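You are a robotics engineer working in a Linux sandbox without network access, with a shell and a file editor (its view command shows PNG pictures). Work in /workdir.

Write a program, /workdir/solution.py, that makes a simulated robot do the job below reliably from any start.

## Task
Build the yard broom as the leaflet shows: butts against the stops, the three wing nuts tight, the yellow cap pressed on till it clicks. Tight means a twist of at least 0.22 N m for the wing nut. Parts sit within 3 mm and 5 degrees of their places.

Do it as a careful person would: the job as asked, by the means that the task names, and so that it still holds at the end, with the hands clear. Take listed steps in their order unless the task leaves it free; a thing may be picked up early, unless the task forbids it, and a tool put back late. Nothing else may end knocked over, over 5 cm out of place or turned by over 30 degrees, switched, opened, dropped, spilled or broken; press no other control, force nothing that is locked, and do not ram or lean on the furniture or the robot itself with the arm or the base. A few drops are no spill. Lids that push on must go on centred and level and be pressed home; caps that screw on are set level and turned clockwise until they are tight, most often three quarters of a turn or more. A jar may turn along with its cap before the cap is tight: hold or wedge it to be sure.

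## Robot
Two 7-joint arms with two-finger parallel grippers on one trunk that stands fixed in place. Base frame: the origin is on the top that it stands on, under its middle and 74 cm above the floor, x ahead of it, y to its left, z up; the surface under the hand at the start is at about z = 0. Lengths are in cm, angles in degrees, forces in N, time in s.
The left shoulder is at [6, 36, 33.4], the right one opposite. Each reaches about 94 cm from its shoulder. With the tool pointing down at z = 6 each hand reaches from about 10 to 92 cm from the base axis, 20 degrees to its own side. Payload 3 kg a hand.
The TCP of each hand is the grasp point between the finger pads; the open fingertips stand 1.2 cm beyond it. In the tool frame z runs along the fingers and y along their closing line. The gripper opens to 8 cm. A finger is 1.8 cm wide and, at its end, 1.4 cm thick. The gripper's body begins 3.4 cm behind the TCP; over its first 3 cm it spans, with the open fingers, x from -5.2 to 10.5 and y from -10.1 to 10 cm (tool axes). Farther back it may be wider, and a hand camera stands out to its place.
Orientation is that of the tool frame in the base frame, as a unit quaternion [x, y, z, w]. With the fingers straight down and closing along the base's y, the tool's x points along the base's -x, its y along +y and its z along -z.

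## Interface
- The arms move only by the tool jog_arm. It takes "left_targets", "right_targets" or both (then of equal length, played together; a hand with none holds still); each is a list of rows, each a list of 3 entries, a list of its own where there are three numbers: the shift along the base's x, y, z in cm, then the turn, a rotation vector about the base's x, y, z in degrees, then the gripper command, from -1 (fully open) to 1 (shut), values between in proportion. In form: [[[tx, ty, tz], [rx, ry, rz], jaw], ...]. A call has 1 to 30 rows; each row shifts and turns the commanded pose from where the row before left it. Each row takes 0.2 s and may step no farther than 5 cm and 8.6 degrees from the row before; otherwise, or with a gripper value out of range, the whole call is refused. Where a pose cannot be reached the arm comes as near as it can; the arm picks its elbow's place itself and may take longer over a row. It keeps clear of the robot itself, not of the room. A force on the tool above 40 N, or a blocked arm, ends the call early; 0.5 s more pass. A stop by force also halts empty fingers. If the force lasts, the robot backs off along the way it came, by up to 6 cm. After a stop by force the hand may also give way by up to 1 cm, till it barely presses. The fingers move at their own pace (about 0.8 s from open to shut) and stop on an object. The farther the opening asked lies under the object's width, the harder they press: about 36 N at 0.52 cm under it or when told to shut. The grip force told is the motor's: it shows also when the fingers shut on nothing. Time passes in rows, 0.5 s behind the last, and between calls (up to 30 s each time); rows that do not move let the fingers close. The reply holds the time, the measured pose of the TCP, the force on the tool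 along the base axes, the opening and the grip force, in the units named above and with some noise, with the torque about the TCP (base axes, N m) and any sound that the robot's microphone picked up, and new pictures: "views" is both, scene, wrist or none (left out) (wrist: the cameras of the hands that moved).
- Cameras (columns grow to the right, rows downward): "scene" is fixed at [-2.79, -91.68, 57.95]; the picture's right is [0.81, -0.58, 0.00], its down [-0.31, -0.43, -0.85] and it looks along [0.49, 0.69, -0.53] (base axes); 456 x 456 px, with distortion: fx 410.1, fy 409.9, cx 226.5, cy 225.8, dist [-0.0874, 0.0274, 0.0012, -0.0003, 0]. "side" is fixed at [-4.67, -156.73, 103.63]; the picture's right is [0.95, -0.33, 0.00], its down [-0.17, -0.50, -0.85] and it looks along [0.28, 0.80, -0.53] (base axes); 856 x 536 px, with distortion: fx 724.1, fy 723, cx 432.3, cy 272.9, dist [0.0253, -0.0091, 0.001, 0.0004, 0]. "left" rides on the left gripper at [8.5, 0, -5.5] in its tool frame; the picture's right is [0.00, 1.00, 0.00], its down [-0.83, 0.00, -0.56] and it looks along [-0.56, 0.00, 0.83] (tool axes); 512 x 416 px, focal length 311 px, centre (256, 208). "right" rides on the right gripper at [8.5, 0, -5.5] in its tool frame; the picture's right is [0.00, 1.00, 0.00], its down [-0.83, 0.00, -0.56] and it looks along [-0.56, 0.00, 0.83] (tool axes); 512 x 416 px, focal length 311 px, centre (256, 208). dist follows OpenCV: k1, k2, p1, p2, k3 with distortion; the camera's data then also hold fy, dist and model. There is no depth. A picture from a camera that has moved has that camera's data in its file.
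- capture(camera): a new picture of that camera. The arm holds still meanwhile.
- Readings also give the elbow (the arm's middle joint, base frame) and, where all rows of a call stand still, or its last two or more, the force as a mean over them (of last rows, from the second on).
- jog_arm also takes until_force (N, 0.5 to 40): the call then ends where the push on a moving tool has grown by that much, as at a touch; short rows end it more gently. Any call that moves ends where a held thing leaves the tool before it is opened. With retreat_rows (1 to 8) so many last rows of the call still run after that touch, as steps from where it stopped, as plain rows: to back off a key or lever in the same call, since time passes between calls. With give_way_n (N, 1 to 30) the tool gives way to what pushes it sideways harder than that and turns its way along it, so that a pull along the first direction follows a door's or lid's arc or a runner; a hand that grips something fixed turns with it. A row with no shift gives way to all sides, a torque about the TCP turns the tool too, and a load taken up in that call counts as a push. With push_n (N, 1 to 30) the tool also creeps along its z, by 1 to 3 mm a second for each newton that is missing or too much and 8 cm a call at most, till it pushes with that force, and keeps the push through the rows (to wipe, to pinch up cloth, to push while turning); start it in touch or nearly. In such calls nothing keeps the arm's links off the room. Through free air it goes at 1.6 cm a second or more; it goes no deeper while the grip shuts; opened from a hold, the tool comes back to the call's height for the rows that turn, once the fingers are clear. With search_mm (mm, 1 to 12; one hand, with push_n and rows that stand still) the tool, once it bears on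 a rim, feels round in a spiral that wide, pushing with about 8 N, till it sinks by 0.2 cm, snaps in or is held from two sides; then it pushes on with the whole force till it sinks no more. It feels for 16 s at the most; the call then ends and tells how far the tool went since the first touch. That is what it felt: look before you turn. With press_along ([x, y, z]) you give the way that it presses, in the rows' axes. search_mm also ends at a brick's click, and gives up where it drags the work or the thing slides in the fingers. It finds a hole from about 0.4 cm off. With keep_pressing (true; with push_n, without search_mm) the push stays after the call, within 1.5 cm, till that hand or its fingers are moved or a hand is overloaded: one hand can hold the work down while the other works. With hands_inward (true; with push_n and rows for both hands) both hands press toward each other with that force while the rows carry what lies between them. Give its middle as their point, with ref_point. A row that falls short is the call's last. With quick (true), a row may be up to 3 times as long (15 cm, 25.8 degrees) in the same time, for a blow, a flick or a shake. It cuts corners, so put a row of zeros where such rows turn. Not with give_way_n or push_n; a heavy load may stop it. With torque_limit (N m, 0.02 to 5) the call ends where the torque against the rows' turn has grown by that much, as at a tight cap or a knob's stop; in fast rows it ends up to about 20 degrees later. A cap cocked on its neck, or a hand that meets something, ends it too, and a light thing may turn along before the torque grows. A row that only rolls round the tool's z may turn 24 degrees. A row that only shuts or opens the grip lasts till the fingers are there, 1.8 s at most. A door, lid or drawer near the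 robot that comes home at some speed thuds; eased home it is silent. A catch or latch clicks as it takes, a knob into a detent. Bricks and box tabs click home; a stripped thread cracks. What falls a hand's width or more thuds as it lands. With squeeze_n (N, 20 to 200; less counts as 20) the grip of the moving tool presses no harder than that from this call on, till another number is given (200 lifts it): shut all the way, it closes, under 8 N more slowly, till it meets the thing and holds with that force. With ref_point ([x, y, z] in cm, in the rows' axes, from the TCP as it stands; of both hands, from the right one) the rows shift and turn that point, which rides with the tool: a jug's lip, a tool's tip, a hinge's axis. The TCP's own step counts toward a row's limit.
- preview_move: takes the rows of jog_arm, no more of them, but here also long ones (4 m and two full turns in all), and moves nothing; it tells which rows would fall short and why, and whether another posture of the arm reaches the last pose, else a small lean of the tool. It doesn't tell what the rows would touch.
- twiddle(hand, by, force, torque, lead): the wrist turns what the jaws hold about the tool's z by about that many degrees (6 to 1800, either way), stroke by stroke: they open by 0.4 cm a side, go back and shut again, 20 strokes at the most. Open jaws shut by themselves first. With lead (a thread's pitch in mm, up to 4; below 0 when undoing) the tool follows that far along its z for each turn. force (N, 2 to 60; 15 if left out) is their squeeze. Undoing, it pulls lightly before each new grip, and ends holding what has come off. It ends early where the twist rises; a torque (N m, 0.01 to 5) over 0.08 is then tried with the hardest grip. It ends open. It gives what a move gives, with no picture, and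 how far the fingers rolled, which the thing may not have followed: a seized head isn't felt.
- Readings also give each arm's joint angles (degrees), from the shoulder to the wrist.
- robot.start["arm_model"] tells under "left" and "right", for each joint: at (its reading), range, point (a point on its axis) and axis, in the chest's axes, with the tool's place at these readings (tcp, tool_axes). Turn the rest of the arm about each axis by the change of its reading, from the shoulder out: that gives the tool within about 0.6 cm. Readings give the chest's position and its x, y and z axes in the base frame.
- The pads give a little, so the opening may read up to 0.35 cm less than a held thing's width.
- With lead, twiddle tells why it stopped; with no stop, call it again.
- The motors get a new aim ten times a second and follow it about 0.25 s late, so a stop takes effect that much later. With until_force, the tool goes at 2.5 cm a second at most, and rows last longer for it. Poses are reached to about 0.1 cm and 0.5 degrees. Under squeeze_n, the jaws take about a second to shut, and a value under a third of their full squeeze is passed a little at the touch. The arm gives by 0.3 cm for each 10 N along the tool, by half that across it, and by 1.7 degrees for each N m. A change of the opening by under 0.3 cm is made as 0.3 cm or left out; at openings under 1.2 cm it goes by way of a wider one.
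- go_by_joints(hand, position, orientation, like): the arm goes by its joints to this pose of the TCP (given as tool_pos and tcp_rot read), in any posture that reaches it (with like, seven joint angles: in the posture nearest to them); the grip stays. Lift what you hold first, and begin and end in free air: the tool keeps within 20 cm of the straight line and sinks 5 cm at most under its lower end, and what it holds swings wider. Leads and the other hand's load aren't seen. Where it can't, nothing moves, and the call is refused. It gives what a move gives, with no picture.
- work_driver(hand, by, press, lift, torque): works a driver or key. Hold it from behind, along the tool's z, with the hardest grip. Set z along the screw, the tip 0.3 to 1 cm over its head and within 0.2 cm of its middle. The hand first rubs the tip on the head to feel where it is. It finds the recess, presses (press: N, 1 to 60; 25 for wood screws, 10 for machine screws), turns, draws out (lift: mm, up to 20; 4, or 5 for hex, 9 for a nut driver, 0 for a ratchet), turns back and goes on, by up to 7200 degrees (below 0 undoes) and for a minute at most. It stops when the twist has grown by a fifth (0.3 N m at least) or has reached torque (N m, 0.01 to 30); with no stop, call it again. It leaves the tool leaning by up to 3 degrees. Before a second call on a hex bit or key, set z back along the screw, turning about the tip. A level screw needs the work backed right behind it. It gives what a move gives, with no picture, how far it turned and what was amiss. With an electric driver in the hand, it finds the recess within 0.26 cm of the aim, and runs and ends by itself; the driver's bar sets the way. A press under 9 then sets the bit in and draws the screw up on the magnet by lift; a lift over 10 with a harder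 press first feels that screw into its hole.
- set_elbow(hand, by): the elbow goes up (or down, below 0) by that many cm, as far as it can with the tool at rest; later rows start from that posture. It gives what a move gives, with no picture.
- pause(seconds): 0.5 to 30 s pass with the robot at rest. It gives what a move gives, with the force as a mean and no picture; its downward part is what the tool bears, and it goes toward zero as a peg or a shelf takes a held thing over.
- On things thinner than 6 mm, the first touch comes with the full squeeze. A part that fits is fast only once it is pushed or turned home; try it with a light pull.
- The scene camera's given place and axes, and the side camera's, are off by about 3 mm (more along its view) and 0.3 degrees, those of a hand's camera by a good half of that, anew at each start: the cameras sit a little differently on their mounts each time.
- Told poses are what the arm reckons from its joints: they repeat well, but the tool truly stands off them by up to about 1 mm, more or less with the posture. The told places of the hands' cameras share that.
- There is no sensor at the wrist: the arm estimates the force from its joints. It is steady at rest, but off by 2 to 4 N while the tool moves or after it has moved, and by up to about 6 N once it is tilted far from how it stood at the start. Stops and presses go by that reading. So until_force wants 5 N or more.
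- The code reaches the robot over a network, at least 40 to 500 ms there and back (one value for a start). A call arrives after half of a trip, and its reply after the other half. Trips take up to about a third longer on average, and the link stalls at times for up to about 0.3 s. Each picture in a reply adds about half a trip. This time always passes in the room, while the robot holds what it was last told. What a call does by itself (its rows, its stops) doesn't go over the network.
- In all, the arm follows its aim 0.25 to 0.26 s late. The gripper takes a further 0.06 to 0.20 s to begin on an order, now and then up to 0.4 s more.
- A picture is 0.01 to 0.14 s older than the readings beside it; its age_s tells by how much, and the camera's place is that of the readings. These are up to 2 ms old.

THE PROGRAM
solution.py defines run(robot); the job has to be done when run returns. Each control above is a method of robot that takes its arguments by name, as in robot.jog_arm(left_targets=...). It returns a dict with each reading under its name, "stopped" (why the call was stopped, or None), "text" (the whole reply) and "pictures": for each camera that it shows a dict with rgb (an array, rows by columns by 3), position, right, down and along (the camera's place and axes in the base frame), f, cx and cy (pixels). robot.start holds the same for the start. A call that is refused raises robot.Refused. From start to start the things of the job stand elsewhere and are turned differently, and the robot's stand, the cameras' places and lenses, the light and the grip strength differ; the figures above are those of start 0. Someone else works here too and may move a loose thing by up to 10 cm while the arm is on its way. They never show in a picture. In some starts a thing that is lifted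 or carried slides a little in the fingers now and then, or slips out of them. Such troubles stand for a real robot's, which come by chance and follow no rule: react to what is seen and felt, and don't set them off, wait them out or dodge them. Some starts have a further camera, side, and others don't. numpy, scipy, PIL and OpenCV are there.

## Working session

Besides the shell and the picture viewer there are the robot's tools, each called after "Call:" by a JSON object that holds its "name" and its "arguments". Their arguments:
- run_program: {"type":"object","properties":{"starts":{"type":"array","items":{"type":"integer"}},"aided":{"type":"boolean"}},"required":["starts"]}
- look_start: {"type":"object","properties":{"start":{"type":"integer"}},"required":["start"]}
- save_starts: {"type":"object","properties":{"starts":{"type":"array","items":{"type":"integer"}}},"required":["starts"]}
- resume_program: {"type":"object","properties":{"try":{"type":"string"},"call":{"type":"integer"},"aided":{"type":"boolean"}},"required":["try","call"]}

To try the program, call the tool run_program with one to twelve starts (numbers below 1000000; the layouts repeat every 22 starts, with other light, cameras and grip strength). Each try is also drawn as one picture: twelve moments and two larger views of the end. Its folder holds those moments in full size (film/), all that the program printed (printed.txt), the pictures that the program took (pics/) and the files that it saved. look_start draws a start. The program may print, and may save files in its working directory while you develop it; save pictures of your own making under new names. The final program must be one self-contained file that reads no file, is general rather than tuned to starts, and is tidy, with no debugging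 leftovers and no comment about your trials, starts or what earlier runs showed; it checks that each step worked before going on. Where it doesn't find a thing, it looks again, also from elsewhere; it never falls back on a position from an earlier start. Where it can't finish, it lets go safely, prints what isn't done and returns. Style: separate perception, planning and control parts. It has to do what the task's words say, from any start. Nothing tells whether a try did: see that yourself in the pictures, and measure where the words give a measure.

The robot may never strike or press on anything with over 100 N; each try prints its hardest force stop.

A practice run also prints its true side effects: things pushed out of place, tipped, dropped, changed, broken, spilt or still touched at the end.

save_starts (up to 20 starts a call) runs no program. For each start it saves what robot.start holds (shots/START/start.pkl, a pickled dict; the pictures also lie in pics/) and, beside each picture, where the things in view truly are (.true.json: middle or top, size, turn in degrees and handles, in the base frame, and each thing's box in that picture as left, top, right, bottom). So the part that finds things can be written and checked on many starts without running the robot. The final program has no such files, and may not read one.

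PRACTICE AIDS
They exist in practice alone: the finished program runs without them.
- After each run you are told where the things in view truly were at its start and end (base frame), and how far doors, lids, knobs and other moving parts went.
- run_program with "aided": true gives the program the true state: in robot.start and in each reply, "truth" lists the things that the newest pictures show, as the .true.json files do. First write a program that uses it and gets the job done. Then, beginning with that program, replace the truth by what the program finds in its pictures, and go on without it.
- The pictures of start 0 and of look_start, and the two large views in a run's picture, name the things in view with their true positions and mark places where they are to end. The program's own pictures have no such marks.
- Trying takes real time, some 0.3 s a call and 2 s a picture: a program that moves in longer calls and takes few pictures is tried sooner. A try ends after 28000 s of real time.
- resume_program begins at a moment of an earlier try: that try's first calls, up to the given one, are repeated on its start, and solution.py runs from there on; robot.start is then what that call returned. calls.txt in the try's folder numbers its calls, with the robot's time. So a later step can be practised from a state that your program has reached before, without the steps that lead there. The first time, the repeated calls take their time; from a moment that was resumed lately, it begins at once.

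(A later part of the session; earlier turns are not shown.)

Call:
{"name": "resume_program", "arguments": {"try": "012_start2", "call": 199}}

```text
start 2: the program ran to its end; ended at 309 s after 39 calls; force stops 0; side effects: none; picture: runs/014_start2/film.png
truly, at the start (base frame, cm): grooved broom shell middle [31.6, 27.9, 2.4], turned -100.0 degrees; broom bundle middle [15.1, -12.5, 1.2], turned -68.0 degrees; broom bundle middle [26.8, -21.0, 1.2], turned -90.0 degrees; broom bundle middle [31.6, -21.0, 1.2], turned -90.0 degrees; broom bundle middle [36.4, -21.0, 1.2], turned -90.0 degrees; broom bundle middle [41.2, -21.0, 1.2], turned -90.0 degrees; broom bundle middle [46.0, -21.0, 1.2], turned -90.0 degrees; broom bundle middle [50.7, -21.6, 1.2], turned -91.0 degrees; broom bundle middle [60.5, -16.3, 1.2], turned -85.0 degrees; broom handle middle [28.5, 13.3, 1.2], turned 179.0 degrees; handle grip middle [69.3, -12.2, 5.5], turned 17.0 degrees; clamp bar middle [55.8, 28.2, 2.2], turned 2.0 degrees; broom head cover middle [62.8, 56.3, 1.1], turned 98.0 degrees; washer middle [49.8, 39.6, 1.8], turned 92.0 degrees; washer middle [50.0, 34.6, 1.8], turned 92.0 degrees; washer middle [50.1, 29.6, 1.8], turned 92.0 degrees
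truly, at the end (base frame, cm): grooved broom shell middle [35.1, 22.4, 2.4], turned 90.0 degrees; broom bundle middle [15.1, -12.5, 1.2], turned -68.0 degrees; broom bundle middle [33.9, 4.5, 1.5], turned -92.0 degrees; broom bundle middle [36.8, 4.4, 1.5], turned -64.0 degrees; broom bundle middle [39.7, 4.5, 1.5], turned -84.0 degrees; broom bundle middle [42.5, 4.6, 1.5], turned -81.0 degrees; broom bundle middle [45.4, 4.9, 1.5], turned -77.0 degrees; broom bundle middle [30.8, 4.7, 1.5], turned -98.0 degrees; broom bundle middle [28.0, 4.9, 1.5], turned -101.0 degrees; broom handle middle [23.7, 56.9, 1.2], turned -150.0 degrees; handle grip middle [74.0, -21.0, 5.5], turned 17.0 degrees; clamp bar middle [55.8, 28.2, 2.2], turned 2.0 degrees; broom head cover middle [62.8, 56.3, 1.1], turned 98.0 degrees; washer middle [49.8, 39.6, 1.8], turned 92.0 degrees; washer middle [50.0, 34.6, 1.8], turned 92.0 degrees; washer middle [50.1, 29.6, 1.8], turned 92.0 degrees
Traceback (most recent call last):
  File "solution.py", line 1571, in run
    lay(job,B[i],k)
    ~~~^^^^^^^^^^^^
  File "solution.py", line 1548, in lay
    way=job.prepare(b,[sh.pose@slot(k).shifted(1.8*EZ)]); hand=job.take(b,way.arm,way.grasp)
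                                                               ~~~~~~~~^^^^^^^^^^^^^^^^^^^^^
  File "solution.py", line 1397, in take
    self.bring(hand, backed(goal, HOVER, grasp.peek), [backed(goal, HOVER), goal])
    ~~~~~~~~~~^^^^^^^^^^^^^^^^^^^^^^^^^^^^^^^^^^^^^^^^^^^^^^^^^^^^^^^^^^^^^^^^^^^^
  File "solution.py", line 1375, in bring
    self.travel(hand, goal, then)
    ~~~~~~~~~~~^^^^^^^^^^^^^^^^^^
  File "solution.py", line 1366, in travel
    raise Trouble(f"the {hand.side} hand has no clear way")
<run_path>.Trouble: the left hand has no clear way
```

```bash
cd /workdir && cut -c1-150 runs/014_start2/log.txt | grep -v "R1 \|L1 " | head -50
```

```text
stow grip right [ 69.33 -12.35   9.6    0.    -0.     0.  ] [ 74.   -21.    10.27   0.    -0.     0.  ] (74.00,-21.00,0.67 y0.0 t90.0,0.0)
  #201 262.7 L19 [30.34 56.61 42.07] [40.2 -0.1  0. ] F[-2.1  0.3 -0.8] Mz-0.07 w2.89 e-15   
  #203 266.8 R17 [ 69.29 -12.35  16.65] [-0.1  0.2  0. ] F[2.4 0.8 2.1] Mz-0.01 w5.0 e11   
refit grip (69.33,-12.35,0.00 y0.0 t90.0,0.0) -> (69.33,-12.27,0.00 y-0.0 t90.0,0.0) 0.78 72
  #205 268.6 R2 [ 69.35 -12.24  12.64] [-0.1 -0.2  0.2] F[1.  1.1 2. ] Mz-0.09 w5.0 e11   
  #206 270.5 R7 [ 69.32 -12.26   9.61] [-0.1 -0.2  0.2] F[ 0.6 -2.3  2.8] Mz0.06 w5.0 e11 {'until_force': 8.0}  
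width 3.05 expected 2.94
  #208 272.8 R3 [ 69.28 -12.19  16.55] [-0.1  0.1 -0.2] F[ 2.1 -0.6 -0.5] Mz0.03 w3.05 e10   
  #210 274.6 R5 [ 74.   -21.02  17.34] [ 0.  -0.1  0.1] F[1.  0.9 0.8] Mz-0.01 w3.05 e10   
in hand grip [ 0.2   0.01 -0.1 ] [ 0.01 -1.25  0.  ] 0.95 55
  #212 276.5 R2 [ 74.18 -21.04  11.61] [ 0.3 -1.3  0. ] F[1.9 1.2 0.4] Mz0.14 w3.05 e10   
  #213 278.0 R5 [ 74.21 -21.    10.23] [ 0.3 -1.3  0.1] F[0.4 0.5 2.5] Mz0.06 w3.05 e10 {'until_force': 6.0}  
  #215 280.1 R2 [ 74.34 -20.96  17.17] [ 0.3 -1.3  0. ] F[ 0.6 -1.1 -0.3] Mz0.06 w5.05 e10   
refit grip (74.01,-21.01,0.00 y0.0 t90.0,0.0) -> (73.98,-21.05,0.00 y-0.0 t90.0,0.0) 0.79 72
== checkpoint grip at call 216
  #218 285.2 R18 [ 26.56 -60.42  42.02] [-50.1   0.2  -0.1] F[ 2.   1.8 -1.1] Mz0.04 w5.05 e-26   
  #220 289.7 L18 [59.43 -3.92  8.62] [-85.4   1.   -0.3] F[-1.1 -0.2  0.5] Mz0.13 w3.29 e-13   
refit bundle (59.14,1.01,0.90 y-85.1 t1.0,0.0) -> (59.27,1.13,0.90 y-85.5 t1.0,0.0) 0.8 108
  #222 291.8 L3 [ 60.21 -12.29   4.7 ] [-85.8   0.9   0. ] F[-1.   0.1 -1.2] Mz-0.03 w3.29 e-10   
  #223 293.5 L6 [ 60.24 -12.41   1.84] [-85.8   1.1   0.2] F[-1.8  0.  -0.8] Mz0.1 w3.29 e-10 {'until_force': 8.0}  
width 1.86 expected 2.0
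in hand bundle [ 0.07 -0.01 -0.03] [ 0.    0.08 -0.1 ] 0.72 46
  #226 296.6 L3 [ 60.15 -12.35   8.74] [-85.4   0.9   0.2] F[ 0.7  0.  -2.7] Mz0.07 w1.86 e-11   
  #228 299.8 L13 [28.2   8.14  8.81] [-95.6   2.8  -0. ] F[-1.6 -0.1 -0.4] Mz0.06 w1.86 e-4   
in hand bundle [ 0.01 -0.02 -0.  ] [ 0.01 -0.   -0.13] 0.72 46
  #231 302.6 L3 [28.27  8.16  3.91] [-95.7   3.1  -0.3] F[-0.5  1.3 -0.3] Mz0.17 w1.86 e-11 {'until_force': 6}  
touch False
goal [ 28.42   8.9    3.87 -95.65   2.92   0.  ]
  #235 306.7 L2 [28.24  8.77  8.87] [-95.5   2.8  -0. ] F[ 0.3  0.1 -1.1] Mz0.04 w2.75 e-4   
  #237 308.7 L6 [36.68 14.13 13.91] [-75.9 -20.   -0.2] F[-0.5  0.3 -1.2] Mz-0.06 w2.75 e-12   
refit shell (35.24,22.47,0.04 y90.3 t0.0,0.0) -> (35.29,22.53,0.04 y90.3 t0.0,0.0) 0.81 190
SEAT 1 (0.04,-0.04,-0.00 y0.7 t-0.0,0.0) 0.81
SEAT 2 (0.04,-0.09,-0.00 y0.2 t-0.0,0.0) 0.81
SEAT 6 (0.33,-0.08,0.00 y0.4 t0.0,-0.0) 0.81
SEAT 3 (0.09,-0.11,0.00 y1.1 t0.0,-0.0) 0.86
SEAT 7 (0.40,-0.02,0.00 y-0.2 t0.0,0.0) 0.9
SEAT 4 (0.10,0.04,0.00 y0.1 t0.0,-0.0) 0.81
SEAT 5 (0.25,0.03,0.00 y-0.0 t0.0,0.0) 0.8
== checkpoint b1 at call 238
Traceback (most recent call last):
  File "solution.py", line 1571, in run
    lay(job,B[i],k)
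    ~~~^^^^^^^^^^^^
  File "solution.py", line 1548, in lay
    way=job.prepare(b,[sh.pose@slot(k).shifted(1.8*EZ)]); hand=job.take(b,way.arm,way.grasp)
                                                               ~~~~~~~~^^^^^^^^^^^^^^^^^^^^^
  File "solution.py", line 1397, in take
    self.bring(hand, backed(goal, HOVER, grasp.peek), [backed(goal, HOVER), goal])
    ~~~~~~~~~~^^^^^^^^^^^^^^^^^^^^^^^^^^^^^^^^^^^^^^^^^^^^^^^^^^^^^^^^^^^^^^^^^^^^
  File "solution.py", line 1375, in bring
```

```bash
cd /workdir && ls -la . src dev runs | head -120 && wc -l src/*.py
```

```text
.:
total 140
drwxr-xr-x  9 agent agent  4096 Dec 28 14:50 .
drwxr-xr-x 22 root  root   4096 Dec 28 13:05 ..
-rw-r--r--  1 agent agent   381 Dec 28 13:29 build.py
drwxr-xr-x  3 agent agent  4096 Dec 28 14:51 dev
-rw-r--r--  1 agent agent   762 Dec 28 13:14 montage.py
drwxr-xr-x  2 agent agent  4096 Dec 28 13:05 pics
drwxr-xr-x 21 agent agent  4096 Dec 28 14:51 runs
drwxr-xr-x 26 agent agent  4096 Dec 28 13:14 shots
-rw-r--r--  1 agent agent 78720 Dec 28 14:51 solution.py
drwxr-xr-x  2 agent agent  4096 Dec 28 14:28 src
drwxr-xr-x  3 agent agent  4096 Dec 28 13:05 start0
-rw-r--r--  1 agent agent   845 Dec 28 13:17 t1.py
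drwxr-xr-x  2 agent agent  4096 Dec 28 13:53 tmp
-rw-r--r--  1 agent agent   726 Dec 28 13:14 truths.py

dev:
total 152
drwxr-xr-x 3 agent agent  4096 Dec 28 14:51 .
drwxr-xr-x 9 agent agent  4096 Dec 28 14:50 ..
drwxr-xr-x 2 agent agent  4096 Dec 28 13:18 __pycache__
-rw-r--r-- 1 agent agent  4239 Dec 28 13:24 ba.py
-rw-r--r-- 1 agent agent  2102 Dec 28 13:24 ba2.py
-rw-r--r-- 1 agent agent  1412 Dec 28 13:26 ba3.py
-rw-r--r-- 1 agent agent  2260 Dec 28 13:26 ba4.py
-rw-r--r-- 1 agent agent  2281 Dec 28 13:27 ba5.py
-rw-r--r-- 1 agent agent  1729 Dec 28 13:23 ba_shell.py
-rw-r--r-- 1 agent agent   465 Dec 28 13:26 corr0.pkl
-rw-r--r-- 1 agent agent  1224 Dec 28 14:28 e1.py
-rw-r--r-- 1 agent agent  1416 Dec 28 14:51 e2.py
-rw-r--r-- 1 agent agent  2518 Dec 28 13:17 explib.py
-rw-r--r-- 1 agent agent  3741 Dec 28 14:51 hooks.py
-rw-r--r-- 1 agent agent  1025 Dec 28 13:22 mosaic.py
-rw-r--r-- 1 agent agent 73563 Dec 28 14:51 prog.py
-rw-r--r-- 1 agent agent   244 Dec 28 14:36 show.py
-rw-r--r-- 1 agent agent   506 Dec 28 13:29 t.py
-rw-r--r-- 1 agent agent  2051 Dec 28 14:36 tl.py
-rw-r--r-- 1 agent agent  2062 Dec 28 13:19 vis.py

runs:
total 84
drwxr-xr-x 21 agent agent 4096 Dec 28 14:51 .
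drwxr-xr-x  9 agent agent 4096 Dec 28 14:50 ..
drwxr-xr-x  4 agent agent 4096 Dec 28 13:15 003_start0
drwxr-xr-x  4 agent agent 4096 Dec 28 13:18 004_start0
drwxr-xr-x  4 agent agent 4096 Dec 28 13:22 005_start1
drwxr-xr-x  4 agent agent 4096 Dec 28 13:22 005_start10
drwxr-xr-x  4 agent agent 4096 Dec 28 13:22 005_start12
drwxr-xr-x  4 agent agent 4096 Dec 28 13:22 005_start16
drwxr-xr-x  4 agent agent 4096 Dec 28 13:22 005_start2
drwxr-xr-x  4 agent agent 4096 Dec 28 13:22 005_start3
drwxr-xr-x  4 agent agent 4096 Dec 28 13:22 005_start6
drwxr-xr-x  4 agent agent 4096 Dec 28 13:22 005_start7
drwxr-xr-x  4 agent agent 4096 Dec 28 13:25 006_start0
drwxr-xr-x  4 agent agent 4096 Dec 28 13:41 007_start3
drwxr-xr-x  4 agent agent 4096 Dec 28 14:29 008_start2
drwxr-xr-x  4 agent agent 4096 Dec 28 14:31 009_start2
drwxr-xr-x  4 agent agent 4096 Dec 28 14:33 010_start2
drwxr-xr-x  4 agent agent 4096 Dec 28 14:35 011_start2
drwxr-xr-x  4 agent agent 4096 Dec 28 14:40 012_start2
drwxr-xr-x  4 agent agent 4096 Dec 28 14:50 013_start2
drwxr-xr-x  4 agent agent 4096 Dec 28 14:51 014_start2

src:
total 96
drwxr-xr-x 2 agent agent  4096 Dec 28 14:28 .
drwxr-xr-x 9 agent agent  4096 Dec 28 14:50 ..
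-rw-r--r-- 1 agent agent  2342 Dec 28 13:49 p00_head.py
-rw-r--r-- 1 agent agent  9055 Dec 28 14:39 p10_shapes.py
-rw-r--r-- 1 agent agent 12047 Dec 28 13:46 p20_view.py
-rw-r--r-- 1 agent agent 12574 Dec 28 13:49 p30_find.py
-rw-r--r-- 1 agent agent 25298 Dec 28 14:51 p40_plan.py
-rw-r--r-- 1 agent agent  4212 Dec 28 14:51 p50_control.py
-rw-r--r-- 1 agent agent  8035 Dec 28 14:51 p60_handle.py
   83 src/p00_head.py
  189 src/p10_shapes.py
  236 src/p20_view.py
  242 src/p30_find.py
  471 src/p40_plan.py
   98 src/p50_control.py
  162 src/p60_handle.py
 1481 total
```

```bash
cd /workdir && cat src/p00_head.py src/p10_shapes.py
```

```text
"""Build the yard broom of the leaflet with two arms and their hand cameras.

Lengths are in cm, angles in degrees, forces in N. The file has five parts: the
shapes of the things, perception, planning, control, and the steps of the job.
"""
import functools
import itertools
from collections import namedtuple

import cv2
import numpy as np
from scipy import ndimage
from scipy.spatial.transform import Rotation

EX, EY, EZ = np.eye(3)


class Trouble(Exception):
    """A step did not work out; the message tells what was seen or felt."""


def unit(v):
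    v = np.asarray(v, float)
    return v / np.maximum(np.linalg.norm(v, axis=-1, keepdims=True), 1e-12)


def wrap(angle, period=360.0):
    return (angle + period / 2) % period - period / 2


def heading(v):
    return float(np.degrees(np.arctan2(v[1], v[0])))


def level(yaw):
    """The level unit vector with this heading."""
    return np.array([np.cos(np.radians(yaw)), np.sin(np.radians(yaw)), 0.0])


def turn(vector):
    """Rotation matrix of a rotation vector in degrees."""
    return cv2.Rodrigues(np.radians(np.asarray(vector, float)))[0]


def turn_vector(matrix):
    return np.degrees(Rotation.from_matrix(matrix).as_rotvec())


class Pose:
    """A rigid motion: rotation matrix R, then shift p."""

    def __init__(self, p=(0, 0, 0), R=None):
        self.p = np.array(p, float)
        self.R = np.eye(3) if R is None else np.array(R, float)

    @staticmethod
    def flat(x, y, z, yaw):
        return Pose((x, y, z), turn(yaw * EZ))

    @property
    def yaw(self):
        return heading(self.R[:, 0])

    def __call__(self, points):
        return np.asarray(points, float) @ self.R.T + self.p

    def __matmul__(self, other):
        return Pose(self(other.p), self.R @ other.R)

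    def inv(self):
        return Pose(-self.R.T @ self.p, self.R.T)

    def shifted(self, shift):
        return Pose(self.p + shift, self.R)

    def varied(self, change):
        """The pose after a shift change[:3] and a turn change[3:], both in its own axes."""
        return self @ Pose(change[:3], turn(change[3:6]))


def tool_pose(p, yaw=0.0, pitch=0.0, roll=0.0):
    """Fingers down, the camera looking along yaw; pitch > 0 points the fingers that way too."""
    return Pose(p, turn(yaw * EZ) @ turn(-pitch * EY) @ turn(roll * EX) @ np.diag([-1.0, 1.0, -1.0]))


# ======================================================================================
# Shapes of the things. Each is a function of the eye's place, in the thing's own axes,
# and lists the edges that show from there. The named cue is stronger on an edge's left.
# ======================================================================================

Edge = namedtuple("Edge", "points tangents cue")

# Shell and cover: origin on the underside, x toward the handle.
OUTLINE = np.array([(-7.4, -12), (0.95, -12), (7.4, -2.33), (7.4, 2.33), (0.95, 12), (-7.4, 12)])
STUDS = np.array([(-3.915, 10.61, 0), (-3.915, -10.61, 0), (4.195, 0, 0)])
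SHELL_FLOOR, STUD_TOP, STUD_RADIUS, HOLE_RADIUS = 0.6, 4.8, 0.3, 0.35
FAN_CENTRE, FAN_STEP, STOP_RADIUS, STOP_THICK, STOP_TOP = 52.9, 2.37, 53.28, 0.53, 2.19
COVER_THICK, KNOB_X, KNOB_WIDTH, KNOB_TOP = 0.6, -3.75, 1.6, 2.2
# Clamp bar: origin on its top face, y along it. The tray's origin is its middle, x toward the bar.
BAR_HALF, BAR_THICK, BAR_ON_TRAY = (1.3, 11.8), 0.3, (2.94, 0.0, 2.3)
TRAY_HALF, TRAY_TOP = (4.8, 13.5), 0.8
WASHERS_ON_TRAY = [(-2.7, y, 1.9) for y in (1.5, 6.5, 11.5)]
WASHER_RADIUS, WASHER_THICK = 1.0, 0.2
# Bundle, handle, grip and cap: x along the axis, from the butt, the thick end or the mouth.
BUNDLE_LENGTH, BUTT_RADIUS, TIP_RADIUS, TIE, TIE_RADIUS = 35.0, 0.9, 1.5, (9.5, 11.3), 1.1
HANDLE_LENGTH, HANDLE_STEP, HANDLE_RADIUS, SPIGOT_RADIUS, HANDLE_HOLE = 33.0, 20.0, 1.2, 1.0, 3.1
GRIP_LENGTH, GRIP_RADIUS = 11.0, 1.47
CAP_BODY, CAP_LENGTH, CAP_RADIUS, CAP_DEPTH = 2.3, 4.3, 1.4, 2.0
# Wing nut: origin on its underside, z along the thread, the wings along x.
BOSS_RADIUS, BOSS_HEIGHT, WING_HALF = 0.7, 0.9, 0.13
WING = np.array([(0.7, 0.3), (1.12, 0.5), (1.7, 1.3), (1.65, 1.7), (1.45, 1.9), (1.2, 1.88), (0.87, 1.74),
                 (0.56, 0.9)])
# The leaflet's board: origin at the middle of its foot, x away from the reader.
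LEAFLET_HALF, LEAFLET_LEAN = 21.0, 58.0


def line(a, b, count, cue, margin=0.07):
    a, b = np.array(a, float), np.array(b, float)
    share = np.linspace(margin, 1 - margin, count)[:, None]
    return Edge(a + share * (b - a), np.tile(unit(b - a), (count, 1)), cue)


def arc(centre, radius, count, cue, start=0.0, end=360.0, e1=EX, e2=EY):
    angle = np.radians(start + (np.arange(count) + 0.5) / count * (end - start))[:, None]
    spoke = np.cos(angle) * e1 + np.sin(angle) * e2
    tangent = np.sign(end - start) * (np.cos(angle) * e2 - np.sin(angle) * e1)
    return Edge(np.asarray(centre) + radius * spoke, tangent, cue)


def polygon(corners, z, spacing, cue):
    """The sides of a level polygon whose corners run anticlockwise."""
    return [line((*a, z), (*b, z), max(3, int(np.linalg.norm(b - a) / spacing)), cue)
            for a, b in zip(corners, np.roll(corners, -1, axis=0))]


def rectangle(half_x, half_y, centre=(0, 0)):
    return np.array([(-1, -1), (1, -1), (1, 1), (-1, 1)]) * (half_x, half_y) + centre


def eye_axes(a, axis, eye):
    """Across the axis: the direction to the eye, the one at right angles, and the distance."""
    toward = eye - a - axis * ((eye - a) @ axis)
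    return unit(toward), np.cross(axis, unit(toward)), np.linalg.norm(toward)


def flanks(a, b, radius_a, radius_b, eye, count, cue):
    """The two outlines of a round rod from a to b."""
    a, b = np.array(a, float), np.array(b, float)
    near, side, distance = eye_axes(a, unit(b - a), eye)
    lean = min(radius_a / max(distance, 1e-6), 0.95)
    right, left = (lean * near + sign * np.sqrt(1 - lean ** 2) * side for sign in (1, -1))
    return [line(a + radius_a * right, b + radius_b * right, count, cue),
            line(b + radius_b * left, a + radius_a * left, count, cue)]


def rod_end(centre, outward, radius, eye, count, cue, spread=60.0):
    """The part of a rod's end that stands against the background."""
    centre = np.array(centre, float)
    near, side, _ = eye_axes(centre, outward, eye)
    if (eye - centre) @ outward > 0:
        return arc(centre, radius, count, cue, -spread, spread, -near, -side)
    return arc(centre, radius, count, cue, spread, -spread, near, side)


def stud_edges(eye, foot):
    edges = []
    for stud in STUDS:
        edges += flanks(stud + foot * EZ, stud + (STUD_TOP - 0.1) * EZ, STUD_RADIUS, STUD_RADIUS,
                        eye, 5, "any")
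        edges.append(arc(stud + STUD_TOP * EZ, 0.2, 8, "any"))
    return edges


def shell_shape(eye):
    edges = polygon(OUTLINE, SHELL_FLOOR, 0.6, "blue")
    for radius in (STOP_RADIUS, STOP_RADIUS - STOP_THICK):
        edges.append(arc((FAN_CENTRE, 0, STOP_TOP), radius, 24, "any", 171, 189))
    for y in (-1.67, -1.29, 1.29, 1.67):
        edges.append(line((1.25, y, 1.88), (7.17, y, 1.88), 8, "any"))
    return edges + stud_edges(eye, 3.0)


def cover_shape(eye):
    holes = [arc(stud + COVER_THICK * EZ, HOLE_RADIUS, 12, "dark") for stud in STUDS]
    return polygon(OUTLINE, COVER_THICK, 0.6, "blue") + holes


def bar_shape(eye):
    holes = [arc((0, stud[1], 0), HOLE_RADIUS, 16, "any") for stud in STUDS[:2]]
    return polygon(rectangle(*BAR_HALF), 0.0, 0.35, "any") + holes


def tray_shape(eye):
    """The three sides that the bar does not hide, and the bar."""
    sides = polygon(rectangle(*TRAY_HALF), TRAY_TOP, 0.4, "warm")
    return sides[:1] + sides[2:] + polygon(rectangle(*BAR_HALF, BAR_ON_TRAY[:2]), BAR_ON_TRAY[2], 0.8, "any")


def washer_shape(eye):
    return [arc((0, 0, 0), WASHER_RADIUS, 36, "any"), arc((0, 0, 0), 0.33, 16, "any")]


def bundle_shape(eye):
    """From close by, the stripes of the sticks drown all but the tie. Its ends are less exact than the butt."""
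    start, end = TIE[0] * EX, TIE[1] * EX
    close = np.hypot(eye[1], eye[2]) < 8.0
    tie = (flanks(start, end, TIE_RADIUS, TIE_RADIUS, eye, 12 if close else 4, "green")
           + [rod_end(centre, outward, 1.0, eye, 12 if close else 3, "green", 45)
              for centre, outward in ((start, -EX), (end, EX))])
    if close:
        return tie
    return (tie + flanks((0, 0, 0), start, BUTT_RADIUS, BUTT_RADIUS, eye, 16, "warm")
            + flanks(end, BUNDLE_LENGTH * EX, BUTT_RADIUS, TIP_RADIUS - 0.05, eye, 30, "warm")
            + [rod_end((0, 0, 0), -EX, BUTT_RADIUS, eye, 20, "warm")])


def handle_shape(eye):
    step, end = HANDLE_STEP * EX, HANDLE_LENGTH * EX
    return (flanks((0, 0, 0), step, HANDLE_RADIUS, HANDLE_RADIUS, eye, 36, "warm")
            + flanks(step, end, SPIGOT_RADIUS, SPIGOT_RADIUS, eye, 24, "warm")
            + [rod_end((0, 0, 0), -EX, HANDLE_RADIUS, eye, 8, "warm"),
               rod_end(end, EX, SPIGOT_RADIUS, eye, 8, "warm"),
               arc((HANDLE_HOLE, 0, HANDLE_RADIUS - 0.02), HOLE_RADIUS, 20, "dark")])


def grip_shape(eye):
    end = GRIP_LENGTH * EX
    return (flanks((0, 0, 0), end, GRIP_RADIUS, GRIP_RADIUS, eye, 24, "dark")
            + [rod_end((0, 0, 0), -EX, GRIP_RADIUS, eye, 12, "dark", 70),
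               rod_end(end, EX, GRIP_RADIUS, eye, 12, "dark", 70)])


def cap_shape(eye):
    end = CAP_BODY * EX
    shoulder = rod_end(end, EX, CAP_RADIUS, eye, 12, "yellow", 85)
    beside_loop = np.r_[0:4, 8:12]
    return (flanks((0, 0, 0), end, CAP_RADIUS, CAP_RADIUS, eye, 10, "yellow")
            + [rod_end((0, 0, 0), -EX, CAP_RADIUS, eye, 16, "yellow", 75),
               Edge(shoulder.points[beside_loop], shoulder.tangents[beside_loop], "yellow")])


def nut_shape(eye):
    top = BOSS_HEIGHT * EZ
    edges = flanks((0, 0, 0), top, BOSS_RADIUS, BOSS_RADIUS, eye, 4, "any")
    edges.append(rod_end((0, 0, 0), -EZ, BOSS_RADIUS, eye, 8, "any"))
    if unit(eye)[2] > 0.4:
        edges += [arc(top, BOSS_RADIUS, 20, "any"), arc(top, 0.36, 12, "any")]
    else:
        edges.append(rod_end(top, EZ, BOSS_RADIUS, eye, 6, "any", 45))
    for side in (1, -1):
        for (xa, za), (xb, zb) in zip(WING, WING[1:]):
            count = max(1, int(np.hypot(xb - xa, zb - za) / 0.16))
            rim_shows = unit(eye) @ unit((side * (zb - za), 0, xa - xb)) > 0.45
            for y in (WING_HALF, -WING_HALF) if rim_shows else (np.copysign(WING_HALF, eye[1]),):
                edges.append(line((side * xa, y, za), (side * xb, y, zb), count, "any", 0.5 / count))
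    return edges


def leaflet_shape(eye):
    foot, up = LEAFLET_HALF * EY, 12.0 * (turn(-LEAFLET_LEAN * EY) @ EX)
    return [line(foot, -foot, 40, "light"), line(-foot, up - foot, 14, "light"),
            line(up + foot, foot, 14, "light")]


def pads_shape(opening):
    """The black finger pads as the hand's own camera sees them, in the tool's axes."""
    sides = [((0.85, 0.1, 0.942), (0.85, 0.8, 0.942), 8), ((0.896, 0.94, 0.8), (0.896, 0.94, -0.45), 14),
             ((0.55, 0.842, -0.56), (-0.65, 0.842, -0.56), 10),
             ((-0.85, 0.75, -0.592), (-0.85, 0.15, -0.592), 8), ((-0.85, 0.006, -0.5), (-0.85, 0.006, -0.05), 6)]
    out, mirror = opening / 2 * EY, np.array([1, -1, 1])
    return ([line(b + out, a + out, count, "dark") for a, b, count in sides]
            + [line((a + out) * mirror, (b + out) * mirror, count, "dark") for a, b, count in sides])
```

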